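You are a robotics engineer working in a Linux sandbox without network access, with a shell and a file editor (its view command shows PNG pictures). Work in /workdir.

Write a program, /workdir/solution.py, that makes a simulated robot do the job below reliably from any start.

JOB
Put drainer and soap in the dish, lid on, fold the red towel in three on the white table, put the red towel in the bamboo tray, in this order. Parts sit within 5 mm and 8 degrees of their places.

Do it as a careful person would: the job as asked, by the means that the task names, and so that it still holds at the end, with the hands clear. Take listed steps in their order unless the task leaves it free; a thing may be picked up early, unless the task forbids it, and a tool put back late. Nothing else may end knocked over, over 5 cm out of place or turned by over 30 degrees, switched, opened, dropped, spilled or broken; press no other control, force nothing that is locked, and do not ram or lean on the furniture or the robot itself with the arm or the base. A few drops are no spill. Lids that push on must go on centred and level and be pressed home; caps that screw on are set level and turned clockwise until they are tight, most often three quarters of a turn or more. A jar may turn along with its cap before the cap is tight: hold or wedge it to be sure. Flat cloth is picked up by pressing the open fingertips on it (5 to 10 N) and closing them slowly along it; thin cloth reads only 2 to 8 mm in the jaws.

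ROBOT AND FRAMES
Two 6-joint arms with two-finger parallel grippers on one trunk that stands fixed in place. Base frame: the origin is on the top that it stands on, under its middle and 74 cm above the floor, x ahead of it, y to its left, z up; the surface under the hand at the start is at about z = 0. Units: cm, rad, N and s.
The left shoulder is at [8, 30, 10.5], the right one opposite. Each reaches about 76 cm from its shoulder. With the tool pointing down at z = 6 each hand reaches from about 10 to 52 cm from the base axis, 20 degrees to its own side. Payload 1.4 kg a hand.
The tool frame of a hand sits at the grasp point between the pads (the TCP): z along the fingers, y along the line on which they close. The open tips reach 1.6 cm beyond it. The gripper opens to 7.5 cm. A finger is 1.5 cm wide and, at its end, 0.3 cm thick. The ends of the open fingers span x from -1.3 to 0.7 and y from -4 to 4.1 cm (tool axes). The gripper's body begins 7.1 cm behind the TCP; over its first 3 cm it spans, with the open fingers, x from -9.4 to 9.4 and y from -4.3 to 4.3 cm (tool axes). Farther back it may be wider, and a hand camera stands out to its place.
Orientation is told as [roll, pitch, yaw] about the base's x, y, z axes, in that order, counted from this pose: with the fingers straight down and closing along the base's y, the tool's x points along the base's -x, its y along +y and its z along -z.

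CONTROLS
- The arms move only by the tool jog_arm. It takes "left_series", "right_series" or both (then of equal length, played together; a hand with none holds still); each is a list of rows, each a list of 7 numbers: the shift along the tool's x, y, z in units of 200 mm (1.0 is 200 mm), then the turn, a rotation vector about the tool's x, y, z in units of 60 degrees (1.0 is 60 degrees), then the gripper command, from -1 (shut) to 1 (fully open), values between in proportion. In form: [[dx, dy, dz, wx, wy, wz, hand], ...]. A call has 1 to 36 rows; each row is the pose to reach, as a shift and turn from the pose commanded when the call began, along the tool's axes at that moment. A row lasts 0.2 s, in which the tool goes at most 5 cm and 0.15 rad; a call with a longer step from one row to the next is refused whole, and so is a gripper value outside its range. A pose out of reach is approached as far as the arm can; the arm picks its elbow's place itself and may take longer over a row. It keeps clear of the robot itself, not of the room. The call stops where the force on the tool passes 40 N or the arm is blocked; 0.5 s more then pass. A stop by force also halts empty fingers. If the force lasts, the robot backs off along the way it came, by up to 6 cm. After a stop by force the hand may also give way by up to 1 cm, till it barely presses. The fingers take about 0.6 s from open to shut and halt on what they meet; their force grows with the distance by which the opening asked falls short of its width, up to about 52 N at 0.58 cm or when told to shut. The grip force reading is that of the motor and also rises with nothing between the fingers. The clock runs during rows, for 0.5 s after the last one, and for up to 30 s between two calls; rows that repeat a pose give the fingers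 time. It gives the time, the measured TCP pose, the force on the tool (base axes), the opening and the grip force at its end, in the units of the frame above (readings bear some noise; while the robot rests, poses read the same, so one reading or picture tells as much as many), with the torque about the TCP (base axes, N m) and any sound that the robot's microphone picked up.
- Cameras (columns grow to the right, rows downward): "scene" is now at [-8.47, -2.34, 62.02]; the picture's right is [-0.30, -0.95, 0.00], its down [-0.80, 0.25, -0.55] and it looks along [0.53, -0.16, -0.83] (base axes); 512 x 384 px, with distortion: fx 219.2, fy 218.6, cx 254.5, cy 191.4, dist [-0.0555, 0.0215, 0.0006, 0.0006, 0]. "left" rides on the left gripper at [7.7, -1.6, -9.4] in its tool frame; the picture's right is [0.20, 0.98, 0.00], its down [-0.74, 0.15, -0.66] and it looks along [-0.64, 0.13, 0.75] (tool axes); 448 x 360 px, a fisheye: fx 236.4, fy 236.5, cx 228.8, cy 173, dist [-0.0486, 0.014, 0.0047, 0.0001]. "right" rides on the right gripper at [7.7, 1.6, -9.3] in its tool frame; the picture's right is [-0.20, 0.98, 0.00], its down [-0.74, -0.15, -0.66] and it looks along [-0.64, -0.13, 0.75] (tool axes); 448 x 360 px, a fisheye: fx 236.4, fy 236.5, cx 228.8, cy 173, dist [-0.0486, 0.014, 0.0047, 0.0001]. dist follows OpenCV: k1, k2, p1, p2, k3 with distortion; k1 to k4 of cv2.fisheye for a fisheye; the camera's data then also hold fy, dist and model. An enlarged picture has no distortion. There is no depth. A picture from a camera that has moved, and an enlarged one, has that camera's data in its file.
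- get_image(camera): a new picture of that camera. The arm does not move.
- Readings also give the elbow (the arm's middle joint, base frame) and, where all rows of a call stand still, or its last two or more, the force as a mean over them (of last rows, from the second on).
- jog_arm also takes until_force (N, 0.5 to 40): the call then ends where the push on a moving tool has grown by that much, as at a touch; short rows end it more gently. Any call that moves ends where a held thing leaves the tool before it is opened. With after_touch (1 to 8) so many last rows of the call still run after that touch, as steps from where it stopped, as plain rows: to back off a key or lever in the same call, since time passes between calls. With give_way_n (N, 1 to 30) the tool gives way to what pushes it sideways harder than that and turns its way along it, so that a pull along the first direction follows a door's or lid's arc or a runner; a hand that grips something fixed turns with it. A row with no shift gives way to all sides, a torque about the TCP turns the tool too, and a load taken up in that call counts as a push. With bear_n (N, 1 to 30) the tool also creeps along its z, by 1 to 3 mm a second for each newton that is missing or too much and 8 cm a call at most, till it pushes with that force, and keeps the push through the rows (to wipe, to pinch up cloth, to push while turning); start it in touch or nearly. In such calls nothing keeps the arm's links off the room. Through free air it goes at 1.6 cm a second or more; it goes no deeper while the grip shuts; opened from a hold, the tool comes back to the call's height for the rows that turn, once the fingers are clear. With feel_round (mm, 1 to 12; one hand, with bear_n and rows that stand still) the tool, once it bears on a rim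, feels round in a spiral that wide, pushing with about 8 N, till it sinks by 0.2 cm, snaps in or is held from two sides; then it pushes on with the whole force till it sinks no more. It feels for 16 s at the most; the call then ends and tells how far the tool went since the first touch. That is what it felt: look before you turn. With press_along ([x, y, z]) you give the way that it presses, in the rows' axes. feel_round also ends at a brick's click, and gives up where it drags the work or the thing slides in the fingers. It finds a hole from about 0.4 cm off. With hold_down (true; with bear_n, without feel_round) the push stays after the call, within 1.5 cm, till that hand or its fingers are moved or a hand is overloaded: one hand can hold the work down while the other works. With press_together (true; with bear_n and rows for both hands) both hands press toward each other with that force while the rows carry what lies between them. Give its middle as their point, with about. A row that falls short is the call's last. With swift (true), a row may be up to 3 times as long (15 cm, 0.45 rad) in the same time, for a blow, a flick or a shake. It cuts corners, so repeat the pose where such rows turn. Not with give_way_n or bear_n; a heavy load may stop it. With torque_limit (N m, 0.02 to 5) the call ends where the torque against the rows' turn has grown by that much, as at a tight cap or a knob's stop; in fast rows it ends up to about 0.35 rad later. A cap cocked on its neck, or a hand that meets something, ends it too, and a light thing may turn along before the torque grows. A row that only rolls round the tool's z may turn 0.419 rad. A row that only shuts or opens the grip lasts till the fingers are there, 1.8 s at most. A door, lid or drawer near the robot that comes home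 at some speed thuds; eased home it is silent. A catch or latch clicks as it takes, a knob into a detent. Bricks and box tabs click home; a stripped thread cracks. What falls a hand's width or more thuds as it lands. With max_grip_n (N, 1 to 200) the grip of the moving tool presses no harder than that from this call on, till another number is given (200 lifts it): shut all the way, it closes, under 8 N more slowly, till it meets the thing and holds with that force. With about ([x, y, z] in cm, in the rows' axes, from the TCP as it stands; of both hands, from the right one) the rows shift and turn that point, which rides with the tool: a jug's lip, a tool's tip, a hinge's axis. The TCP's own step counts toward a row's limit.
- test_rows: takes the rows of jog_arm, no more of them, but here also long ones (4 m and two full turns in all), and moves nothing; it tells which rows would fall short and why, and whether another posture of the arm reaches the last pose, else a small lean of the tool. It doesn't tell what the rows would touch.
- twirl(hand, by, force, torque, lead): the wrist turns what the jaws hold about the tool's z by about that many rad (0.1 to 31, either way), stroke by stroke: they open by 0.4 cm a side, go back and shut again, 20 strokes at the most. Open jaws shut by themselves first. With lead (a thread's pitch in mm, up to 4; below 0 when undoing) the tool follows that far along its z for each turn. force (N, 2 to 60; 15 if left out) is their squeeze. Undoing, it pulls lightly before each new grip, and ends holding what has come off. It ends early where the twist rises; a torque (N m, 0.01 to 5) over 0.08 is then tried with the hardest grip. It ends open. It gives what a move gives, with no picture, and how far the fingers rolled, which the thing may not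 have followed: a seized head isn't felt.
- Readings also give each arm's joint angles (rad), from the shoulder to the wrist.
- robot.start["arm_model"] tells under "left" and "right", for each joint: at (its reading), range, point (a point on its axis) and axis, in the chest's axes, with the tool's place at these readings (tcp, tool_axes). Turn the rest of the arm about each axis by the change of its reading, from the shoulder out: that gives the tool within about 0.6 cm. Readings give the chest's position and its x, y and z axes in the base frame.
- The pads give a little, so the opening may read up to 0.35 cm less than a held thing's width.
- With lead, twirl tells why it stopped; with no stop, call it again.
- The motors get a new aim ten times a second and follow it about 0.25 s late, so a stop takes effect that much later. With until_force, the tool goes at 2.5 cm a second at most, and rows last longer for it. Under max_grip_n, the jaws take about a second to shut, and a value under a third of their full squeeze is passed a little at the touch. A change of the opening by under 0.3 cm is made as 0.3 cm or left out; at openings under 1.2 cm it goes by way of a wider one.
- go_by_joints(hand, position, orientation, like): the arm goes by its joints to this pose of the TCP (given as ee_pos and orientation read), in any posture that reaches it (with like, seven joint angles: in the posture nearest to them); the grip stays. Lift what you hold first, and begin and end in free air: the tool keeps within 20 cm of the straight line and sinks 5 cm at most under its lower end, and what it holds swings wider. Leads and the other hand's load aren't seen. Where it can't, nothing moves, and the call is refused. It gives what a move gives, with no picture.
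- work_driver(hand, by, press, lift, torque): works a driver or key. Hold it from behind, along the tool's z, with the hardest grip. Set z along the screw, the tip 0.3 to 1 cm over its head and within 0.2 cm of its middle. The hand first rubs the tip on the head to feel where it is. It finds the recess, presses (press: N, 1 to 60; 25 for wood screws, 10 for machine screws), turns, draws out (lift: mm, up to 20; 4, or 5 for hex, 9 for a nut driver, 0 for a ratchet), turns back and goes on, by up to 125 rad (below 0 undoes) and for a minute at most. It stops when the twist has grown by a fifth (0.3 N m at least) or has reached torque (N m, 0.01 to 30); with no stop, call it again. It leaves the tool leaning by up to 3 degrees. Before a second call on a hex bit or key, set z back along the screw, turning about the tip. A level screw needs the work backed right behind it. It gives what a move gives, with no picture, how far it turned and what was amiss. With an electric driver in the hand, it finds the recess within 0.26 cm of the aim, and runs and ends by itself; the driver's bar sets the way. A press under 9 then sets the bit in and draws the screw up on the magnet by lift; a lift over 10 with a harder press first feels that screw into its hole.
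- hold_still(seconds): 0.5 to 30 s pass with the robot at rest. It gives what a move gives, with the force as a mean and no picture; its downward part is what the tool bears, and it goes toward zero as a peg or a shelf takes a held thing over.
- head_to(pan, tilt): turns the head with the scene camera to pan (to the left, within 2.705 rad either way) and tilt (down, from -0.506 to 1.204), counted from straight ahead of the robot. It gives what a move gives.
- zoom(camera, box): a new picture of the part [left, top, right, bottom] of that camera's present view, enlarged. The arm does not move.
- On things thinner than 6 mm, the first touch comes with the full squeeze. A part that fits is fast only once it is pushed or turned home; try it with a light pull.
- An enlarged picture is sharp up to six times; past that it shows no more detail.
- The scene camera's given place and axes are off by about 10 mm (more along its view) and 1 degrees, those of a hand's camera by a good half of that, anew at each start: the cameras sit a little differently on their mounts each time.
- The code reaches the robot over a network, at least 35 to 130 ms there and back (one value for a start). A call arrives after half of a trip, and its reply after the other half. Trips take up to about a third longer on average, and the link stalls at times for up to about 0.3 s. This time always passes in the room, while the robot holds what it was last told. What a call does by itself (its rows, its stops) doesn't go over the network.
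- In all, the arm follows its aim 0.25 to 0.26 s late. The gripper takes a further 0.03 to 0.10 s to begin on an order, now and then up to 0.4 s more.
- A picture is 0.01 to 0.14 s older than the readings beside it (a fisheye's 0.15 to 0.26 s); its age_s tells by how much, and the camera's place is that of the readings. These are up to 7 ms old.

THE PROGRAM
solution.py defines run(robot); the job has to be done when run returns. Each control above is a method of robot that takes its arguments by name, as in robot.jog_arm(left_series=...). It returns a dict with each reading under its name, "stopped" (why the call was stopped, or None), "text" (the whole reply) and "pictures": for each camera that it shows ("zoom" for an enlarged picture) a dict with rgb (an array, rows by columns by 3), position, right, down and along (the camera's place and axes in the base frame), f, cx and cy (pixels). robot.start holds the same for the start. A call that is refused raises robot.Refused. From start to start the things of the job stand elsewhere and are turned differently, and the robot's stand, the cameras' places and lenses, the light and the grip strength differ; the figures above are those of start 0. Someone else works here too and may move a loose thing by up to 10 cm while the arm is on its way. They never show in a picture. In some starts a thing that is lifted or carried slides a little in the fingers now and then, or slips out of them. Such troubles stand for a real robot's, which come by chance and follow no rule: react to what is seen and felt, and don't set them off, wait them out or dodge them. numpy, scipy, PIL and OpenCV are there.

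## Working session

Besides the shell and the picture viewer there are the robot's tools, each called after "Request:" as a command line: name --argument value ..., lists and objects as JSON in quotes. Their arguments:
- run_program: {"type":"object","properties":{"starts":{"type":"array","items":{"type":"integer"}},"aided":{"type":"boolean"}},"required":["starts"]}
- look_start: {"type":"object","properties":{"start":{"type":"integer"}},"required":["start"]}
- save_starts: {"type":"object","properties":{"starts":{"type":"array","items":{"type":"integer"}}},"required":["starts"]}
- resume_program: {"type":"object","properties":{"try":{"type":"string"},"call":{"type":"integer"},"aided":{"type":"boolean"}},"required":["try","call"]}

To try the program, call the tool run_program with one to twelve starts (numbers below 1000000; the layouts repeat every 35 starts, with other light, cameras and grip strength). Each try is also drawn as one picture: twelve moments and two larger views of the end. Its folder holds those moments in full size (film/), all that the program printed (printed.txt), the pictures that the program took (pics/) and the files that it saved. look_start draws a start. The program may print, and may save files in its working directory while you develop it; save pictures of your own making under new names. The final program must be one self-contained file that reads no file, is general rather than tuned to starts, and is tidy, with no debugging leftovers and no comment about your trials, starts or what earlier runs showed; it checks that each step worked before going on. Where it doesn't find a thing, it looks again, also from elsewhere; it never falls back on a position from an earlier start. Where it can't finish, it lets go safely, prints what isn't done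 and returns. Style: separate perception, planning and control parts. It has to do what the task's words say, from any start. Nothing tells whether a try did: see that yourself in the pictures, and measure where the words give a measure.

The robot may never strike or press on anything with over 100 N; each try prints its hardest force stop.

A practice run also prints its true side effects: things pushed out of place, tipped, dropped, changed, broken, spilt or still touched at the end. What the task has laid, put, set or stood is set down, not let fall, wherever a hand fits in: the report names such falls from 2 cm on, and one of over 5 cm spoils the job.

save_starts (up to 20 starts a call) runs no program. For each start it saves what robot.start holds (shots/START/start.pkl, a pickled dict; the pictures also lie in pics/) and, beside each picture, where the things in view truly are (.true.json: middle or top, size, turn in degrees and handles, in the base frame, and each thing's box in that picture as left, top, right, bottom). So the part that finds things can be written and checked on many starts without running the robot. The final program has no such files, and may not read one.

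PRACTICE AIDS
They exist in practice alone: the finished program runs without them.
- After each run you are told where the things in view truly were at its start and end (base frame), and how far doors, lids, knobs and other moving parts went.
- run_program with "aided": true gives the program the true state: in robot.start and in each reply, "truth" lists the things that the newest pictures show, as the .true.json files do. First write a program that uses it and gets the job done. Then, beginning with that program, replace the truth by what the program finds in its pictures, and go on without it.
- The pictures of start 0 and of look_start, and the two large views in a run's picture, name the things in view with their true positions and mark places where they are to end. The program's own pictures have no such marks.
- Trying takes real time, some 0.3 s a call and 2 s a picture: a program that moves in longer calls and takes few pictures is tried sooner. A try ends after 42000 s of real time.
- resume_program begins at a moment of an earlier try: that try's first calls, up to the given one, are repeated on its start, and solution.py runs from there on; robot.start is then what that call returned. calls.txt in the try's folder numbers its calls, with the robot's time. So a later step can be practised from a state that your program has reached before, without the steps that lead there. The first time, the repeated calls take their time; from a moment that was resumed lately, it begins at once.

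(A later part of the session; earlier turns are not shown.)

```bash
cd /workdir/dev/src; cat 40_percep.py 42_things.py
```

```text
# ======================================================================================================================
# Perception: cameras and colours
# ======================================================================================================================

@dataclass
class View:
    """A picture with its camera.

    The columns of `axes` are the picture's right, its down and the line of sight; `hidden` marks the robot itself.
    """
    rgb: np.ndarray
    position: np.ndarray
    axes: np.ndarray
    matrix: np.ndarray
    distortion: np.ndarray
    fisheye: bool
    hidden: np.ndarray = False

    @classmethod
    def of(cls, picture):
        matrix = np.array([[picture["f"], 0, picture["cx"]], [0, picture.get("fy", picture["f"]), picture["cy"]],
                           [0, 0, 1.0]])
        axes = Rotation.from_matrix(np.array([picture["right"], picture["down"], picture["along"]]).T).as_matrix()
        return cls(np.asarray(picture["rgb"]), np.array(picture["position"], float), axes, matrix,
                   np.array(picture.get("dist", np.zeros(5)), float), picture.get("model") == "fisheye")

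    def moved(self, correction):
        """The same picture from a camera that is shifted and turned by six numbers in its own axes."""
        return replace(self, position=self.position + self.axes @ correction[:3],
                       axes=self.axes @ rotation_matrix(correction[3:]))

    def project(self, points):
        local = (np.asarray(points, float) - self.position) @ self.axes
        across = np.maximum(np.hypot(local[..., 0], local[..., 1]), 1e-9)
        if self.fisheye:
            angle = np.arctan2(across, local[..., 2])
            flat = local[..., :2] * (angle * np.polyval([*self.distortion[::-1], 1], angle ** 2) / across)[..., None]
        else:
            k1, k2, p1, p2, k3 = self.distortion
            x, y = np.moveaxis(local[..., :2] / np.maximum(local[..., 2:], 1e-3), -1, 0)
            r2 = x * x + y * y
            gain = np.polyval([k3, k2, k1, 1], np.minimum(r2, 3.0))
            flat = np.stack([x * gain + 2 * p1 * x * y + p2 * (r2 + 2 * x * x),
                             y * gain + 2 * p2 * x * y + p1 * (r2 + 2 * y * y)], -1)
        return flat * self.matrix[[0, 1], [0, 1]] + self.matrix[:2, 2]

    def rays(self, pixels):
        pixels = np.asarray(pixels, float)
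        flat = (pixels - self.matrix[:2, 2]) / self.matrix[[0, 1], [0, 1]]
        if self.fisheye:
            angle = radius = np.maximum(np.linalg.norm(flat, axis=-1, keepdims=True), 1e-9)
            for _ in range(6):
                angle = radius / np.polyval([*self.distortion[::-1], 1], angle ** 2)
            local = np.concatenate([flat / radius * np.sin(angle), np.cos(angle)], -1)
        else:
            if self.distortion.any():
                flat = cv2.undistortPoints(pixels.reshape(-1, 1, 2), self.matrix, self.distortion).reshape(flat.shape)
            local = unit(at_height(flat, 1.0))
        return local @ self.axes.T

    def on_plane(self, pixels, height):
        """Where the pixels' rays meet the level plane at this height."""
        rays = self.rays(pixels)
        return self.position + rays * ((height - self.position[2]) / np.minimum(rays[..., 2], -1e-3))[..., None]

    def sees(self, points, border=2):
        pixels = self.project(points)
        ahead = (np.asarray(points, float) - self.position) @ self.axes[:, 2] > 0.5
        return ahead & np.all((pixels >= border) & (pixels < np.array(self.rgb.shape[1::-1]) - 1 - border), -1)


def sample(image, pixels):
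    """Interpolated values of an image at an array of pixel places."""
    pixels = np.asarray(pixels, np.float32)
    grid = pixels.reshape(-1, pixels.shape[-2], 2) if pixels.ndim > 1 else pixels.reshape(1, 1, 2)
    values = cv2.remap(image, grid, None, cv2.INTER_LINEAR, borderMode=cv2.BORDER_REPLICATE)
    return values.reshape(pixels.shape[:-1] + image.shape[2:])


def scale_at(view, point):
    """Pixels to a centimetre."""
    return np.linalg.norm(view.project(point + 0.1 * view.axes[:, 0]) - view.project(point)) * 10


def hull_mask(view, groups, margin=0.0):
    """The pixels inside the convex hull of any of these groups of pixels, or within a margin of it."""
    mask = np.zeros(view.rgb.shape[:2], np.uint8)
    for pixels in groups:
        hull = cv2.convexHull(np.clip(np.round(pixels), -4000, 4000).astype(np.int32).reshape(-1, 2))
        cv2.fillPoly(mask, [hull], 1)
        cv2.polylines(mask, [hull], True, 1, 1 + int(2 * margin))
    return mask.astype(bool)


# Each material's hue, how far that may stray (degrees), and its least saturation in the shade and in glare.
COLOURS = {"red": (6, 14, 0.38, 0.32), "wood": (35, 13, 0.29, 0.16), "teal": (160, 48, 0.12, 0.12),
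           "purple": (276, 42, 0.12, 0.12), "leaf": (150, 40, 0.25, 0.25)}
FINGERTIP = np.array([0.48, 0.17, 1.6])
FINGER = np.array([[0.55, 0, 1.6], [0.55, 0.35, 1.6], [-0.6, 0, 1.6], [0.6, 0, -1], [-1.3, 0, -1], [0.5, 2.4, -5],
                   [0.5, 2.6, -7], [0.3, 0, -7], [-4, 0, -7], [-4, 2.6, -7], [-0.3, 1.3, -2]])
PLATE_HOLES = np.array([[4, 21, 0.1], [8, 21, 0.1], [4, 25, 0.1], [8, 25, 0.1], [4, 35, 0.1], [4, 39, 0.1]])


def white_point(rgb):
    """The colour of the bright, nearly grey surfaces in a picture, with a mean of one."""
    pixels = rgb[::3, ::3].reshape(-1, 3).astype(np.float32)
    high, low = pixels.max(1), pixels.min(1)
    pixels = pixels[(high < 250) & (low > 0.55 * high) & (low > 40)]
    if len(pixels) < 200:
        return None
    pixels = pixels[pixels.sum(1) >= np.percentile(pixels.sum(1), 60)]
    return np.median(pixels / pixels.mean(1, keepdims=True), 0)


def balanced(rgb, white):
    """The picture as floats without its colour cast; burnt-out pixels stay white."""
    rgb = rgb.astype(np.float32)
    burnt = np.clip((rgb.max(-1, keepdims=True) - 240) / 15, 0, 1) * (rgb.min(-1, keepdims=True) > 190)
    return (rgb / white * (1 - burnt) + rgb.max(-1, keepdims=True) * burnt).astype(np.float32) / 255


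def colour_strength(rgb, material):
    """How much each pixel looks like the material, from 0 to 1."""
    hue, spread, *saturations = COLOURS[material]
    hsv = cv2.cvtColor(cv2.GaussianBlur(rgb, (0, 0), 0.8), cv2.COLOR_RGB2HSV)
    saturation = np.interp(hsv[..., 2], (0.55, 0.85), saturations).astype(np.float32)
    by_hue = 0.5 + (spread - np.abs(wrap(hsv[..., 0] - hue, 360))) / (0.6 * spread)
    by_saturation = 0.5 + (hsv[..., 1] - saturation) / np.minimum(1.2 * saturation, 0.2)
    by_chroma = hsv[..., 1] * hsv[..., 2] / 0.045 - 0.5
    return np.clip(np.minimum(np.minimum(by_hue, by_saturation), by_chroma), 0, 1)


def colour_mask(rgb, material):
    return colour_strength(rgb, material) > 0.5


def fingertips(pose, opening):
    """The two corners of the fingers that stand out farthest in the hand's own picture."""
    return pose[0] + (FINGERTIP + [0, opening / 2, 0]) * [[1, -1, 1], [1, 1, 1]] @ pose[1].T


def find_fingertip(brightness, guess):
    """The apex of the dark finger that reaches up to about this pixel, or None where the contrast is poor."""
    zoom, (left, top) = 4, np.round(guess).astype(int) - (28, 24)
    window = cv2.resize(brightness[top:top + 64, left:left + 56], None, fx=zoom, fy=zoom, interpolation=cv2.INTER_CUBIC)
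    dark, bright = np.percentile(window, 6), np.percentile(window[:40 * zoom], 30)
    if bright < 1.7 * dark + 0.06:
        return None
    labels, _ = ndimage.label(window < (1.2 * dark + 0.8 * bright) / 2)
    at_foot = np.bincount(labels[-1], minlength=2)[1:]
    rows, columns = np.nonzero(labels == at_foot.argmax() + 1)
    if not at_foot.any() or rows.min() == 0:
        return None
    apex = rows < rows.min() + 2 * zoom
    return (np.array([columns[apex].mean(), rows.min()]) + 0.5) / zoom - 0.5 + (left, top)


def mount_correction(view, tips, brightness):
    """The shift of a hand's camera that puts the fingertips where its picture shows them, or None."""
    found = [find_fingertip(brightness, pixel) for pixel in view.project(tips)]
    if any(pixel is None for pixel in found):
        return None
    spread = np.array([0.3, 0.3, 0.75, 0.008, 0.008, 0.008])
    fit = least_squares(lambda x: np.append((view.moved(x * spread).project(tips) - found).ravel() / 0.5, x), np.zeros(6))
    return fit.x * spread if fit.cost < 14 else None


def find_holes(view, holes):
    """Pairs of a base plate's hole and the pixel at which a close-up shows it."""
    brightness = cv2.GaussianBlur(view.rgb.max(-1), (0, 0), 1.0)
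    size = np.linalg.norm(view.project(holes[0] + [0, 0.55, 0]) - view.project(holes[0]))
    plate = cv2.morphologyEx(brightness, cv2.MORPH_OPEN, np.ones((int(2 * size), int(2 * size))))
    table = np.percentile(brightness, 80)
    labels, count = ndimage.label((brightness - plate > 0.35 * (table - plate)) & (plate < 0.62 * table))
    spots = []
    for index, box in enumerate(ndimage.find_objects(labels), 1):
        rows, columns = np.nonzero(labels[box] == index)
        extent = np.array([np.ptp(columns), np.ptp(rows)]) + 1
        if extent.min() > 0.7 * size and extent.max() < 1.5 * size and len(rows) > 0.65 * extent.prod():
            spots.append((columns.mean() + box[1].start, rows.mean() + box[0].start))
    if not spots:
        return []
    offsets = np.array(spots)[None] - view.project(holes)[:, None]
    misses = np.linalg.norm(offsets[None] - offsets.reshape(-1, 1, 1, 2), axis=-1)
    votes = (misses.min(2) < 1.2 * size).sum(1) - np.linalg.norm(offsets.reshape(-1, 2), axis=1) / (7 * size)
    misses = misses[votes.argmax()]
    return [(hole, spots[row.argmin()]) for hole, row in zip(holes, misses) if row.min() < 1.2 * size]


def scene_correction(whole, close_ups):
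    """The shift of the scene camera that puts the holes of the base plates where the close-ups show them, or None."""
    holes, pixels = [], []
    for hand, view in close_ups.items():
        found = find_holes(view, PLATE_HOLES * [1, SIDE[hand], 1])
        if len(found) < 3:
            return None
        holes += [hole for hole, _ in found]
        pixels += [whole.project(view.on_plane(pixel, 0.0)) for _, pixel in found]
    spread = np.array([0.6, 0.6, 0.9, 0.011, 0.011, 0.011])
    holes, pixels = np.array(holes), np.array(pixels)
    while len(holes) >= 6:
        fit = least_squares(lambda x: np.append((whole.moved(x * spread).project(holes) - pixels).ravel() / 0.08, x),
                            np.zeros(6))
        misses = np.linalg.norm(fit.fun[:-6].reshape(-1, 2), axis=1)
        if misses.max() < 4:
            return fit.x * spread
        holes, pixels = np.delete(holes, misses.argmax(), 0), np.delete(pixels, misses.argmax(), 0)
    return None


def robot_mask(view, camera, arms):
    """The part of a picture that the robot hides."""
    if camera in HANDS:
        fingers = [placed((FINGER + [0, arms.width(camera) / 2, 0]) * [1, side, 1], arms.pose(camera)) for side in (-1, 1)]
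        unlit = ndimage.binary_opening(view.rgb.max(-1) < 0.1, iterations=4)
        return hull_mask(view, [view.project(finger) for finger in fingers], 3) | ndimage.binary_dilation(unlit, iterations=4)
    groups = []
    for hand in HANDS:
        for centre, radius in list(zip(*arm_spheres(hand, arms.joints(hand), arms.width(hand))))[5:]:
            ray = unit(centre - view.position)
            if ray @ view.axes[:, 2] > 0.5:
                across = unit(np.cross(ray, view.axes[:, 1]))
                ring = direction(np.arange(0, 6.2, 0.52)) @ np.stack([across, np.cross(ray, across)])
                groups.append(view.project(centre + radius * ring))
    return hull_mask(view, groups)


class Eyes:
    """Takes pictures, and gives them free of colour cast and with the cameras' places corrected."""

    def __init__(self, arms):
        self.arms = arms
        self.white = {camera: np.ones(3) for camera in ("scene", *HANDS)}
        self.correction = {camera: np.zeros(6) for camera in self.white}
        self.mounts = {hand: [] for hand in HANDS}
        for camera, picture in arms.reading.get("pictures", {}).items():
            self.develop(camera, picture)

    def develop(self, camera, picture):
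        view = View.of(picture)
        white = white_point(view.rgb)
        if white is not None:
            self.white[camera] = white
        view.rgb = balanced(view.rgb, self.white[camera])
        if camera in HANDS and self.arms.opening[camera] == OPEN and len(self.mounts[camera]) < 5:
            tips = fingertips(self.arms.pose(camera), self.arms.width(camera))
            mount = mount_correction(view, tips, view.rgb.max(-1))
            if mount is not None:
                self.mounts[camera].append(mount)
                self.correction[camera] = np.median(self.mounts[camera], 0)
        return self.corrected(camera, view)

    def corrected(self, camera, view):
        view = view.moved(self.correction[camera])
        return replace(view, hidden=robot_mask(view, camera, self.arms))

    def look(self, camera):
        return self.develop(camera, self.arms.call("get_image", camera=camera)["pictures"][camera])

    def enlarge(self, camera, whole, points):
        """A close-up that holds these points; `whole` is a picture of that camera from where it is now."""
        pixels = whole.project(np.reshape(points, (-1, 3)))
        frame = np.array(whole.rgb.shape[1::-1], float)
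        size = frame * np.clip((np.ptp(pixels, axis=0) / frame).max(), 1 / 6, 0.98)
        corner = np.clip((pixels.min(0) + pixels.max(0) - size) / 2, 0, frame - size - 0.01)
        reply = self.arms.call("zoom", camera=camera, box=[float(value) for value in (*corner, *(corner + size))])
        view = View.of(reply["pictures"]["zoom"])
        view.rgb = balanced(view.rgb, self.white[camera])
        return self.corrected(camera, view)

    def calibrate_scene(self):
        """Corrects the scene camera's place by the base plates, which have to be in view."""
        self.correction["scene"] = np.zeros(6)
        whole = self.look("scene")
        plates = {hand: self.enlarge("scene", whole, arm_base(hand) + [[-6, -13, 0], [6, 13, 0]]) for hand in HANDS}
        correction = scene_correction(whole, plates)
        if correction is not None:
            self.correction["scene"] = correction
        return correction is not None
# ======================================================================================================================
# Perception: rigid things
# ======================================================================================================================

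def rounded_ring(half_length, half_width, radius, height):
    angles = np.radians(np.arange(0, 91, 15)[None] + np.arange(0, 360, 90)[:, None])
    corners = np.array([[1, 1], [-1, 1], [-1, -1], [1, -1]]) * (half_length - radius, half_width - radius)
    return at_height((corners[:, None] + radius * direction(angles)).reshape(-1, 2), height)


def bulged_ring(half_length, half_width, power, height):
    rays = direction(np.radians(np.arange(0, 360, 7.5)))
    return at_height(rays / np.linalg.norm(rays, power, axis=1, keepdims=True) * (half_length, half_width), height)


class Shape:
    """A thing as the convex hull of some rings. Its origin is the middle of its foot, and x runs along its length.

    Below `mirrors` its sides show the table rather than their own colour.
    """

    def __init__(self, name, material, height, rings, mirrors=-1.0):
        self.name, self.material, self.height, self.mirrors = name, material, height, mirrors
        self.points = np.concatenate(rings)
        self.half = self.points[:, :2].max(0)


DISH = Shape("dish", "teal", 1.3, [bulged_ring(6.17, 4.56, 4.9, 0.1), bulged_ring(6.2, 4.59, 4.9, 0.3),
                                   rounded_ring(5.05, 3.45, 1.65, 1.2)])
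DRAINER = Shape("drainer", "wood", 1.3, [rounded_ring(4.2, 2.6, 0.1, height) for height in (0.55, 1.3)])
SOAP = Shape("soap", "purple", 1.9, [rounded_ring(3.1 - inset, 2.0 - inset, 0.6 - inset, height)
                                     for inset, height in ((0.3, 0.08), (0, 0.55), (0, 1.35), (0.3, 1.82))])
LID = Shape("lid", "teal", 6.3, [rounded_ring(5.67 - inset, 4.07 - inset, 2.1 - inset, height)
                                 for inset, height in ((0, 0), (0, 3.6), (0.13, 4.0), (0.6, 4.2))], mirrors=3.0)
TRAY = Shape("tray", "wood", 2.8, [rounded_ring(18.5 - inset, 12.5 - inset, 1.6 - inset, height)
                                   for inset, height in ((0.2, 0), (0, 0.4), (0, 2.6), (0.2, 2.8))])
THINGS = (TRAY, DISH, LID, SOAP, DRAINER)
TABLE_HALF = np.array([69.0, 35.0])
SEAT = {DRAINER: 0.6, SOAP: 1.9, LID: 0.5}


def outline(view, shape, pose, count=96):
    """Evenly spaced points of the thing's outline as this camera sees it, in the thing's own frame."""
    rays = placed(shape.points, pose) - view.position
    along = unit(rays.mean(0))
    right = unit(np.cross(view.axes[:, 1], along))
    flat = rays @ np.stack([right, np.cross(along, right)], 1) / (rays @ along)[:, None]
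    hull = cv2.convexHull(flat.astype(np.float32), returnPoints=False)[:, 0]
    hull = np.append(hull, hull[0])
    length = np.append(0, np.cumsum(np.linalg.norm(np.diff(flat[hull], axis=0), axis=1)))
    marks = np.linspace(0, length[-1], count, endpoint=False)
    return np.stack([np.interp(marks, length, column) for column in shape.points[hull].T], 1)


def silhouette(view, shape, pose, margin=0.0):
    pixels = view.project(placed(outline(view, shape, pose, 48), pose))
    return hull_mask(view, [pixels], margin * scale_at(view, pose[0]))


def material_map(view, shape):
    """Where the picture shows the thing's material, with its slots filled in."""
    strength = colour_strength(view.rgb, shape.material)
    if shape is DRAINER:
        slot = int(0.45 * view.matrix[0, 0] / (view.position[2] / max(-view.axes[2, 2], 0.6))) | 1
        strength = cv2.morphologyEx(strength, cv2.MORPH_CLOSE, cv2.getStructuringElement(cv2.MORPH_ELLIPSE, (slot + 2,) * 2))
    return strength


def edges_near(rgb, strength, hidden, pixels, reach):
    """For the points of an outline: the outward normal, the edge's place, whether there is one, and whether that is unknown.

    The edge is the steepest change of colour close to where the material ends.
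    """
    outward = -normal(unit(np.roll(pixels, -1, 0) - np.roll(pixels, 1, 0)))
    along = np.linspace(-1.4, 1.4, 57) * reach
    places = pixels[:, None] + outward[:, None] * along[:, None]
    step = along[1] - along[0]
    blur = max(1.0 / step, 1.0)
    profile = sample(strength, places)
    fall = -ndimage.gaussian_filter1d(profile, blur, axis=1, order=1) * blur * 2.5
    beyond = np.maximum.accumulate(ndimage.uniform_filter1d(profile, 5, axis=1)[:, ::-1], 1)[:, ::-1]
    beyond = beyond[:, np.minimum(np.arange(57) + int(3 * blur) + 2, 56)]
    best = (fall * (1.05 - beyond) * (np.abs(along) <= reach)).argmax(1)
    change = np.linalg.norm(ndimage.gaussian_filter1d(sample(rgb, places), blur, axis=1, order=1), axis=-1)
    weight = ((change + 1e-4) * np.exp(-((along - along[best, None]) / max(2.5, step)) ** 2)) ** 6
    edges = pixels + outward * (weight @ along / weight.sum(1))[:, None]
    inside = np.all((edges > 3) & (edges < np.array(strength.shape[::-1]) - 4), 1)
    found, within = fall[np.arange(len(pixels)), best] > 0.2, sample(rgb, pixels - 3 * outward)
    washed_out = ~found & ((within.min(-1) > 0.93) | (within.max(-1) < 0.17))
    return outward, edges, found, (sample(hidden, edges) > 0.1) | (sample(hidden, pixels) > 0.1) | ~inside | washed_out


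def shifted(pose, change):
    return pose[0] + change[:3], rotation_matrix(change[3:]) @ pose[1]


ON_TABLE = np.array([5, 5, 1e-3, 1e-4, 1e-4, 1])


def fit_outline(view, shape, pose, spread=ON_TABLE, hidden=False, reaches=(1.2, 0.6, 0.3, 0.25)):
    """The pose near this one in which the outline lies on the picture's edges.

    Also gives the share of the outline's visible part that agrees, and the share of it that is visible. Glare eats
    into glazed things, so on them an edge well inside the outline counts for little.
    """
    strength, hidden = material_map(view, shape), (view.hidden | hidden).astype(np.float32)
    change, glare = np.zeros(6), 2.0 if shape.material == "teal" else 50.0
    for reach in reaches:
        now = shifted(pose, change * spread)
        points = outline(view, shape, now)
        scale = scale_at(view, now[0])
        outward, edges, found, unknown = edges_near(view.rgb, strength, hidden, view.project(placed(points, now)),
                                                    max(reach * scale, 2.5))
        unknown |= points[:, 2] < shape.mirrors
        found, noise = found & ~unknown, max(0.03, 0.006 * shape.half[0]) * scale + 0.5

        def misses(x):
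            return ((view.project(placed(points, shifted(pose, x * spread))) - edges) * outward).sum(1)

        def costs(x):
            error = misses(x)[found] / (noise + 0.25 * (reach - reaches[-1]) * scale)
            error = np.where(error > 0, glare * np.tanh(error / glare), error)
            return np.append(np.sign(error) * np.sqrt(np.log1p(error ** 2)) * 0.6, x)

        change = least_squares(costs, change, method="lm", diff_step=1e-4, xtol=1e-4).x
    agrees = found & (np.abs(misses(change)) < 2 * noise)
    return shifted(pose, change * spread), agrees.sum() / max((~unknown).sum(), 1), (~unknown).mean()


def search_outline(view, shape, pose, reach, turns=(0.0,), hidden=False):
    """The pose, slid sideways by up to `reach` and turned, whose outline best parts the material from what is round it."""
    strength, known = material_map(view, shape), (~(view.hidden | hidden)).astype(np.float32)
    band = 0.09 * shape.half[0] + 0.1
    slides = at_height(square_grid((0, 0), reach, band * 0.8).reshape(-1, 2), 0.0)
    best = (-np.inf, pose)
    for turn in turns:
        turned = (pose[0], turn_about(2, turn) @ pose[1])
        points = outline(view, shape, turned, 40)
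        pixels = view.project(placed(points, turned))
        outward = -normal(unit(np.roll(pixels, -1, 0) - np.roll(pixels, 1, 0))) * band * scale_at(view, pose[0])
        keep = points[:, 2] >= shape.mirrors
        pixels = view.project(placed(points[keep], turned) + slides[:, None])
        inner, outer = pixels - outward[keep], pixels + outward[keep]
        weight = sample(known, inner) * sample(known, outer)
        scores = ((sample(strength, inner) - sample(strength, outer)) * weight).sum(1) / (weight.sum(1) + 20)
        if scores.max() > best[0]:
            best = (scores.max(), (pose[0] + slides[scores.argmax()], turned[1]))
    return best[1], best[0]


def find_table(view):
    """The pose of the table top: the rectangle that is brighter than its surroundings all along its edge."""
    length, width = (2 * TABLE_HALF).astype(int)
    white = np.log(view.rgb.min(-1) + 0.05)
    known = (view.rgb.max(-1) > 0.15) & ~colour_mask(view.rgb, "red") & ~colour_mask(view.rgb, "teal")
    best = (-np.inf, None)
    for yaw in np.radians(np.arange(0, 180, 1.0)):
        grid = placed(at_height(square_grid((0, 0), 120, 1.0), 0.0), standing((25, 10), yaw))
        pixels = view.project(grid)
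        values, seen = sample(white, pixels), sample(known.astype(np.float32), pixels) * view.sees(grid)
        score = 0.0
        for axis, span, gap in ((0, length, width), (1, width, length)):
            rise = np.clip(np.roll(values, -1, axis) - np.roll(values, 1, axis), -0.25, 0.25)
            rise *= np.roll(seen, -1, axis) * np.roll(seen, 1, axis)
            rise = ndimage.uniform_filter1d(rise, span, 1 - axis, mode="constant") * span
            score += ndimage.shift(rise, np.eye(2)[axis] * gap / 2, order=0)
            score -= ndimage.shift(rise, -np.eye(2)[axis] * gap / 2, order=0)
        if score.max() > best[0]:
            best = (score.max(), standing(grid.reshape(-1, 3)[score.argmax()], yaw))
    return best[1]


def table_margin(table, points):
    """How far inside the table's edge the points are."""
    local = (np.asarray(points, float)[..., :2] - table[0][:2]) @ table[1][:2, :2]
    return (TABLE_HALF - np.abs(local)).min(-1)


def patches(view, table, material, size, height, without=False):
    """The places on the table where most of a material lies within about `size`, the best first."""
    grid = at_height(square_grid((35, 10), 85, 0.5), height)
    strength = colour_strength(view.rgb, material) * ~(view.hidden | without)
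    amount = sample(strength.astype(np.float32), view.project(grid)) * view.sees(grid)
    amount *= (table_margin(table, grid) > -1) & (grid[..., 0] > 2)
    amount = cv2.GaussianBlur(amount, (0, 0), size)
    peaks = (amount == ndimage.maximum_filter(amount, int(3 * size) | 1)) & (amount > 0.1)
    return grid[peaks][np.argsort(-amount[peaks])][:, :2]
```

```bash
cd /workdir/dev/src; cat 44_scene.py 45_towel.py 50_plan.py
```

```text
# ======================================================================================================================
# Perception: the scene
# ======================================================================================================================

ALL_TURNS = np.radians(np.arange(0, 180, 10))
IN_AIR = np.array([1.5, 1.5, 1.0, 0.05, 0.05, 0.1])
ASKEW = np.array([1.5, 1.5, 1.0, 0.13, 0.13, 0.15])
FIRST_SIGHT = np.array([1.5, 1.5, 0.45, 0.03, 0.03, 0.1])
NEXT_SIGHT = np.array([1.0, 1.0, 0.15, 0.02, 0.02, 0.05])
REVISITED = np.array([0.6, 0.6, 0.12, 0.008, 0.008, 0.03])
IN_HAND = np.array([0.5, 0.5, 0.4, 0.04, 0.04, 0.05])


@dataclass
class Scene:
    """What is known of the table top: the things' poses, other tall things, and points of the towel with its height."""
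    table: tuple
    poses: dict = field(default_factory=dict)
    clutter: list = field(default_factory=list)
    cloth: np.ndarray = field(default_factory=lambda: np.zeros((0, 3)))

    def rest_height(self, shape, xy):
        return SEAT[shape] if shape in SEAT and DISH in self.poses and self.within_rim(xy) else 0.0

    def seat(self, shape):
        """Where a part belongs."""
        return raised(self.poses[DISH], SEAT[shape])

    def seat_error(self, shape):
        """How a part is off its place: in x, in y and in its turn."""
        pose, seat = self.poses[shape], self.seat(shape)
        return np.append((pose[0] - seat[0])[:2], wrap(yaw_of(pose) - yaw_of(seat), np.pi))

    def within_rim(self, xy):
        return np.all(np.abs(placed(at_height(xy, 0.0), inverted(self.poses[DISH]))[:2]) < DISH.half - 1.2)

    def in_dish(self, shape):
        return self.within_rim(self.poses[shape][0])

    def on_dish(self, shape):
        """Whether any of the part lies over the dish."""
        points = placed(0.9 * shape.points, compose(inverted(self.poses[DISH]), self.poses[shape]))
        return np.all(np.abs(points[:, :2]) < DISH.half - 0.5, 1).any()


def confusing(view, shape, poses):
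    """The part of a picture in which other things cover this one's outline or blend with it."""
    mask = np.zeros(view.rgb.shape[:2], bool)
    for other, pose in poses.items():
        above = shape in poses and pose[0][2] + other.height > poses[shape][0][2] + shape.height + 0.2
        if other is not shape and (above or other.material == shape.material) and view.sees(pose[0], -200):
            mask |= silhouette(view, other, pose, 0.25)
    return mask


def around(pose, shape, margin):
    return placed(shape.points * (1 + margin / np.append(shape.half, shape.height)), pose)


def fit_on_table(view, shape, pose, scene, reach, turns):
    hidden = confusing(view, shape, {**scene.poses, shape: pose})
    pose, _ = search_outline(view, shape, pose, reach, turns, hidden)
    pose = standing(pose[0], yaw_of(pose), scene.rest_height(shape, pose[0]))
    reaches = (2.0, 1.0, 0.6) if shape is TRAY else (0.9, 0.5, 0.3, 0.25)
    pose, agrees, visible = fit_outline(view, shape, pose, ON_TABLE, hidden, reaches)
    return standing(pose[0], yaw_of(pose), pose[0][2]), agrees * min(visible / 0.2, 1)


def find_thing(eyes, camera, whole, shape, scene):
    """Looks for a thing where it was last seen, then wherever its colour shows. Gives its pose, or None."""
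    sure, best = 0.88 if shape.material == "teal" else 0.7, (None, 0.5)
    if shape in scene.poses:
        last = scene.poses[shape]
        last = standing(last[0], yaw_of(last), scene.rest_height(shape, last[0]))
        view = eyes.enlarge(camera, whole, around(last, shape, 2.5))
        best = max(best, fit_on_table(view, shape, last, scene, 1.0, (-0.12, 0.0, 0.12)), key=lambda fit: fit[1])
    others = {other: pose for other, pose in scene.poses.items() if other.material == shape.material}
    size = 16 if shape is TRAY else 5
    for xy in patches(whole, scene.table, shape.material, size, 1.0, confusing(whole, shape, others))[:4]:
        if best[1] > sure:
            break
        view = eyes.enlarge(camera, whole, at_height(square_grid(xy, shape.half[0] + 5, 2), 1.0))
        near_dish = shape in SEAT and DISH in scene.poses and distance(xy, scene.poses[DISH][0]) < 7
        fits = [fit_on_table(view, shape, standing(xy, 0.0, height), scene, 0.25 * size + 2.5, ALL_TURNS)
                for height in ((0.0, SEAT[shape]) if near_dish else (0.0,))]
        best = max(best, *fits, key=lambda fit: fit[1])
    note('found', shape.name, best[1], best[0] and best[0][0])
    return best[0]


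def find_clutter(view, scene):
    """Places of greenish things other than the dish and its lid."""
    known = [pose[0] for shape, pose in scene.poses.items() if shape.material == "teal"]
    return [xy for xy in patches(view, scene.table, "leaf", 5, 6.0) if all(distance(xy, place) > 11 for place in known)]


def cloth_points(view, table):
    """Points that cover the towel, with a guess at its height: low near its outline, higher within."""
    grid, strength = square_grid((35, 10), 75, 1.0), colour_strength(view.rgb, "red")
    levels = np.array([sample(strength, view.project(at_height(grid, z))) > 0.5 for z in np.arange(0.3, 6, 1.0)])
    red = ndimage.binary_opening(levels[0] & view.sees(at_height(grid, 0)) & (table_margin(table, grid) > -8))
    height = np.minimum(1.2 * ndimage.distance_transform_edt(red), np.cumprod(levels, 0).sum(0))
    return at_height(grid, height)[::2, ::2][red[::2, ::2]]


def fit_by_hand(view, shape, poses, reach, spread=IN_AIR, sure=0.5):
    """The pose of a thing in a hand's picture, as the arm's readings place it.

    It is searched for within `reach` of where it is expected. With no reach, a thing that hardly shows is taken to be
    there.
    """
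    hidden = confusing(view, shape, poses) | ndimage.binary_dilation(colour_mask(view.rgb, "red"), iterations=3)
    pose = search_outline(view, shape, poses[shape], reach, (-0.1, 0.0, 0.1), hidden)[0] if reach else poses[shape]
    pose, agrees, visible = fit_outline(view, shape, pose, spread, hidden, (0.9, 0.5, 0.3, 0.25))
    note('fit', shape.name, agrees, visible, pose[0] - poses[shape][0], np.degrees(rotation_vector(pose[1] @ poses[shape][1].T)))
    keep_fit(view, shape, pose, hidden)
    if visible < 0.16 and not reach:
        return poses[shape]
    if visible < 0.16 or agrees < (sure if reach else 0.3):
        raise Failed(f"the {shape.name} is not where it should be")
    return pose


def seating_error(view, shape, dish):
    """How a hand's picture shows a part to be off its place in x, in y and in its turn; None if it is not down."""
    part = fit_by_hand(view, shape, {DISH: dish, shape: compose(dish, standing((0, 0), 0.0, SEAT[shape]))}, 0.0, IN_HAND)
    dish = fit_by_hand(view, DISH, {DISH: dish, shape: part}, 0.0, REVISITED)
    offset, rot = compose(inverted(dish), part)
    note('SITS', shape.name, offset, np.degrees(np.arccos(rot[2, 2])), 'true', truth_error(shape))
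    if (offset[2] - SEAT[shape]) / 0.5 + np.arccos(rot[2, 2]) / 0.09 > (1.2 if shape is LID else 3.0):
        return None
    return np.append((turn_about(2, yaw_of(dish)) @ offset)[:2], wrap(heading(rot[:, 0]), np.pi))
# ======================================================================================================================
# Perception: the towel
# ======================================================================================================================

CLOTH = 0.3
WIDTH, LENGTH = 30.0, 45.3


def cloth_map(view, grid, height):
    """For points of a level plane: 1 where the picture shows the towel, -1 where something bright, else 0."""
    red = colour_mask(view.rgb, "red")
    brightness = view.rgb.max(-1)
    limit = np.where(ndimage.maximum_filter(view.hidden | np.zeros_like(red), 41), 0.3, 0.15)
    unknown = ndimage.binary_dilation(~red & (brightness < limit * np.percentile(brightness, 90)), iterations=1)
    signs = np.where(red, 1.0, np.where(unknown, 0.0, -1.0)).astype(np.float32)
    points = at_height(grid, height)
    return sample(signs, view.project(points)) * view.sees(points).astype(np.float32)


def find_corner(view, guess, inward, height=CLOTH, reach=3.0):
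    """The towel's corner near a guess: its tip, the heading that halves it and how well a wedge fits there (0 to 1)."""
    radius = 3.2

    def best_wedge(centre, reach, step, middles, spreads):
        grid, offsets = square_grid(centre, reach + radius, step), square_grid((0, 0), radius, step)
        signs, out = cloth_map(view, grid, height), np.linalg.norm(offsets, axis=-1)
        fits = []
        for middle, spread in itertools.product(middles, spreads):
            beyond = np.abs(wrap(heading(offsets) - middle)) - spread
            band = (out < radius) & (out * np.sin(np.minimum(np.abs(beyond), np.pi / 2)) < 0.9)
            inside, outside = band & (beyond < 0), band & (beyond > 0)
            wedge = (inside / inside.sum() - outside / outside.sum()).astype(np.float32) / 2
            _, score, _, (column, row) = cv2.minMaxLoc(cv2.matchTemplate(signs, wedge, cv2.TM_CCORR))
            fits.append((grid[row + len(offsets) // 2, column + len(offsets) // 2], middle, score))
        return max(fits, key=lambda fit: fit[2])

    tip, middle, _ = best_wedge(guess, reach, 0.2, inward + np.radians(np.arange(-36, 37, 9)), np.radians([38, 45]))
    return best_wedge(tip, 0.6, 0.1, middle + np.radians([-6, -3, 0, 3, 6]), np.radians([36, 41, 45, 50]))


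@dataclass
class Corner:
    """A point of the towel's outline that juts out. `inward` halves it; `quality` is 1 for a flat, square corner."""
    tip: np.ndarray
    inward: float
    quality: float = 1.0
    index: int = 0


class Towel:
    """The lying towel as one picture shows it: its outline (anticlockwise, in even steps) and its corners."""

    STEP, GRAIN = 0.5, 0.25

    def __init__(self, view, near, height=CLOTH):
        grid = square_grid(near, 40, self.GRAIN)
        red = ndimage.binary_fill_holes(ndimage.binary_closing(cloth_map(view, grid, height) > 0, iterations=2))
        contours, _ = cv2.findContours(ndimage.binary_opening(red).astype(np.uint8), cv2.RETR_EXTERNAL, cv2.CHAIN_APPROX_NONE)
        contour = max(contours, key=cv2.contourArea, default=None)
        self.area = 0.0 if contour is None else cv2.contourArea(contour) * self.GRAIN ** 2
        if self.area < 60:
            raise Failed("the towel does not show")
        cells = ndimage.gaussian_filter1d(contour[::-1, 0].astype(float), 1.0, axis=0, mode="wrap")
        length = np.append(0, np.cumsum(np.linalg.norm(np.diff(cells, axis=0), axis=1))) * self.GRAIN
        cells = np.stack([np.interp(np.arange(0, length[-1], self.STEP), length, column) for column in cells.T], 1)
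        self.outline = grid[0, 0] + cells * self.GRAIN
        self.middle = grid[red].mean(0)
        inner = ndimage.binary_erosion(red, iterations=3)
        shade = np.log(sample(view.rgb[..., 0].copy(), view.project(at_height(grid, height))) + 0.03)
        slope = ndimage.gaussian_gradient_magnitude(shade, 1.0) / self.GRAIN
        self.inside, self.creases = grid[inner], np.clip(slope[inner] / 0.3, 0, 1)
        self.corners = self.find_corners()

    def creased(self, points, reach):
        """How creased the cloth is within reach of these points, from 0 to 1."""
        near = distance(self.inside[:, None], np.reshape(points, (-1, 2))).min(1) < reach
        return self.creases[near].mean() if near.any() else 1.0

    def stretch(self, first, last):
        """The part of the outline that leads from one index to another."""
        return self.outline[(first + np.arange((last - first) % len(self.outline) + 1)) % len(self.outline)]

    def find_corners(self, span=8):
        ahead, behind = (unit(np.roll(self.outline, by, 0) - self.outline) for by in (-span, span))
        angle = (heading(behind) - heading(ahead)) % (2 * np.pi)
        corners = []
        for index in np.flatnonzero((angle == ndimage.minimum_filter1d(angle, 2 * span, mode="wrap")) & (angle < 2.5)):
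            sides = self.stretch(index + 2, index + span), self.stretch(index - span, index - 2)[::-1]
            first, second = (heading(side[-1] - side[0]) for side in sides)
            spread, tip = (second - first) % (2 * np.pi), self.outline[index]
            flaws = [(spread - np.pi / 2) / 0.7, (angle[index] - spread) / 0.6, self.creased(tip, 4.5) / 0.6]
            corners.append(Corner(tip, heading(ahead[index]) + angle[index] / 2, np.exp(-np.dot(flaws, flaws)), index))
        return corners

    def likely_edges(self):
        """Pairs of corners that may be the two ends of a short edge, the likeliest first."""
        rated = []
        for first, second in itertools.permutations(self.corners, 2):
            edge, apart = self.stretch(first.index, second.index), distance(first.tip, second.tip)
            if 13 < apart < WIDTH + 3 and len(edge) < len(self.outline) / 2:
                score = first.quality + second.quality + max(first.quality, second.quality) + 2 * apart / WIDTH
                score -= 2 * self.creased(edge[::4], 3.0) + max(len(edge) * self.STEP - WIDTH - 3, 0) / 6
                rated.append((score, first, second))
        return [pair for _, *pair in sorted(rated, key=lambda entry: -entry[0])]

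    def open_edges(self):
        """The short edges that lie straight and flat with both their corners."""
        edges = []
        for first, second in self.likely_edges():
            along = unit(second.tip - first.tip)
            bow = np.abs((self.stretch(first.index, second.index) - first.tip) @ normal(along)).max()
            skew = max(abs(wrap(first.inward - heading(along) - np.pi / 4)), abs(wrap(second.inward - heading(-along) + np.pi / 4)))
            if distance(first.tip, second.tip) > WIDTH - 2.6 and bow < 2.0 and skew < 0.3 and min(first.quality, second.quality) > 0.6:
                edges.append((first, second))
        return edges

    def box(self):
        """The least rectangle round the towel: its middle, the heading of its length, its length and its width."""
        middle, size, degrees = cv2.minAreaRect(self.outline.astype(np.float32))
        return np.array(middle), np.radians(degrees) + (size[0] < size[1]) * np.pi / 2, max(size), min(size)

    def is_stack(self):
        _, _, length, width = self.box()
        return abs(length - WIDTH - 1) < 3.5 and abs(width - LENGTH / 3 - 2) < 3.5 and self.area > 0.83 * length * width

    def outside(self, tray):
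        """The share of the towel that lies outside the tray."""
        local = placed(at_height(self.inside, 0.0), inverted(tray))[:, :2]
        return np.any(np.abs(local) > TRAY.half, 1).mean()


def seen_twice(near, near_eye, far, far_eye, highest):
    """Where a point is that a near and a far camera place differently on the table, since it stands up from there."""
    near_slope, far_slope = ((place - eye[:2]) / eye[2] for place, eye in ((near, near_eye), (far, far_eye)))
    apart = near_slope - far_slope
    return near - near_slope * np.clip((near - far) @ apart / (apart @ apart + 0.16), 0, highest)


def find_end(view, end, reach=3.0):
    """The middle of the folded towel's end in a hand's picture, and how clearly it shows (0 to 1)."""
    ahead, across = np.meshgrid(np.arange(-reach - 1, reach + 1.01, 0.1), np.arange(-2.5, 2.6, 0.25))
    signs = cloth_map(view, at_site(np.append(end.tip, end.inward + np.pi), ahead, across), 0.5)
    profile = signs.sum(0) / (np.abs(signs).sum(0) + 1)
    fall = np.convolve(profile, np.append(-np.ones(10), np.ones(10)) / 20, "valid")
    return end.tip - (ahead[0, 10 + fall.argmax()] - 0.05) * direction(end.inward), fall.max()


def lower_edge(view, site, reach):
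    """The site of the edge that trails on the table under the hanging towel, or None if it does not lie straight."""
    found = [find_corner(view, at_site(site, 0, SIDE[hand] * WIDTH / 2), site[2] - SIDE[hand] * np.pi / 4, reach=reach) for hand in HANDS]
    (left, _, left_score), (right, _, right_score) = found
    note('lower edge', site, site_between(left, right), distance(left, right), left_score, right_score)
    straight = min(left_score, right_score) > 0.78 and abs(distance(left, right) - WIDTH + 0.5) < 2.2
    return site_between(left, right) if straight else None


# ======================================================================================================================
# Planning
# ======================================================================================================================

class Obstacles:
    """What stands on the table, as upright blocks: x, y, yaw, half length, half width, corner radius and height."""

    def __init__(self, scene, without=()):
        rows = [(*xy, 0, 6, 6, 6, 12) for xy in scene.clutter]
        rows += [(x, y, 0, 1.3, 1.3, 1.3, z) for x, y, z in scene.cloth]
        for shape, pose in scene.poses.items():
            if shape not in without:
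                x, y, z = pose[0]
                rows.append((x, y, yaw_of(pose), *shape.half, 0.2 * shape.half.min(), z + shape.points[:, 2].max()))
                rows.append((x, y, 0, 1, 1, 1, z + shape.height))
        along = scene.table[1][:2, 0]
        along = along * np.sign(along @ (scene.poses[TRAY][0] - scene.table[0])[:2] if TRAY in scene.poses else along[1])
        rows.append((*(scene.table[0][:2] + along * (TABLE_HALF[0] + 50)), heading(along), 51, 150, 1, 200))
        self.blocks = np.array(rows, float)

    def gap(self, centres, radii):
        """The least gap between the blocks and a set of spheres, or each of an array of such sets."""
        x, y, yaw, half_length, half_width, radius, height = self.blocks.T
        dx, dy = centres[..., :1] - x, centres[..., 1:2] - y
        along = np.abs(dx * np.cos(yaw) + dy * np.sin(yaw)) - half_length + radius
        across = np.abs(dy * np.cos(yaw) - dx * np.sin(yaw)) - half_width + radius
        side = np.hypot(np.maximum(along, 0), np.maximum(across, 0)) + np.minimum(np.maximum(along, across), 0) - radius
        top = centres[..., 2:] - height
        apart = np.hypot(np.maximum(side, 0), np.maximum(top, 0)) + np.minimum(np.maximum(side, top), 0)
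        return (apart.min(-1) - radii).min(-1)

    def arm_gap(self, hand, joints, opening):
        """The least gap between an arm and the blocks, the robot itself or, but for the fingers, the table."""
        centres, radii = arm_spheres(hand, joints, opening)
        table = (centres[..., 7:-6, 2] - radii[7:-6]).min(-1)
        return np.minimum(np.minimum(self.gap(centres[..., 7:, :], radii[7:]), table), own_gap((centres, radii)))

    def clearance(self, hand, poses, opening, room=0.08):
        """The arm's least gap for each of an array of tool poses; negative for those that are out of reach."""
        joints = inverse(hand, *poses)
        in_reach, gaps = joint_room(joints) > room, np.full(joints.shape[:-1], -1.0)
        gaps[in_reach] = self.arm_gap(hand, joints[in_reach], opening)
        return gaps


def other_hand(hand):
    return HANDS[1 - HANDS.index(hand)]


RAISED = np.array([PARKED[1:5], [0.0, 1.45, 1.2, np.pi / 2], [0.45, 1.1, 0.95, np.pi / 2]])


def joint_path(hand, start, goal, opening, obstacles, other):
    """The shortest of a few ways through free air, as closely spaced joint angles, or None."""
    def vias(joints):
        above = [reaching(hand, raised(forward(hand, joints), by), 0.6) for by in (5, 12)]
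        return [via for via in above if via is not None] + [np.array([joints[0], *high, joints[5]]) for high in RAISED]

    ways = [[start, *first, *second, goal] for first in [[], *zip(vias(start))] for second in [[], *zip(vias(goal))]]
    for way in sorted(ways, key=lambda way: np.linalg.norm(np.diff(way, axis=0), axis=1).sum()):
        path = np.vstack([start, resample(way, (np.abs(np.diff(way, axis=0)).max(1) / 0.04).astype(int) + 1)])
        spheres = arm_spheres(hand, path, opening)
        tips = spheres[0][:, -2:]
        gaps = np.min([obstacles.arm_gap(hand, path, opening), sphere_gap(spheres, other), tips[..., 2].min(1)], 0)
        gone = np.append(0, np.cumsum(np.linalg.norm(np.diff(tips[:, 0], axis=0), axis=1)))
        if np.all(gaps >= np.minimum(np.minimum(gaps[0] + 0.15 * gone, gaps[-1] + 0.15 * (gone[-1] - gone)) - 0.4, 2.5)):
            return path
    return None


def rows_needed(hand, path):
    """For each point of a path of joint angles, how many rows it takes to get there."""
    tcps, rots = forward(hand, path)
    turns = np.linalg.norm(rotation_vector(np.swapaxes(rots[:-1], 1, 2) @ rots[1:]), axis=1)
    shifts = np.linalg.norm(np.diff(tcps, axis=0), axis=1)
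    return np.append(0, np.cumsum(np.maximum(np.maximum(turns / Arms.ROW_TURN, shifts / Arms.ROW_SHIFT), 1e-6))) * 1.06


def spread_over(hand, path, count):
    """So many points of a path of joint angles, equally far apart in rows."""
    rows = rows_needed(hand, path)
    return np.stack([np.interp(np.linspace(0, rows[-1], count + 1)[1:], rows, column) for column in path.T], 1)


def resample(corners, counts):
    """Points along a polyline, so many to each leg; the first corner is left out."""
    corners = np.array(corners, float)
    return np.concatenate([np.linspace(a, b, n + 1)[1:] for a, b, n in zip(corners, corners[1:], counts)])
```

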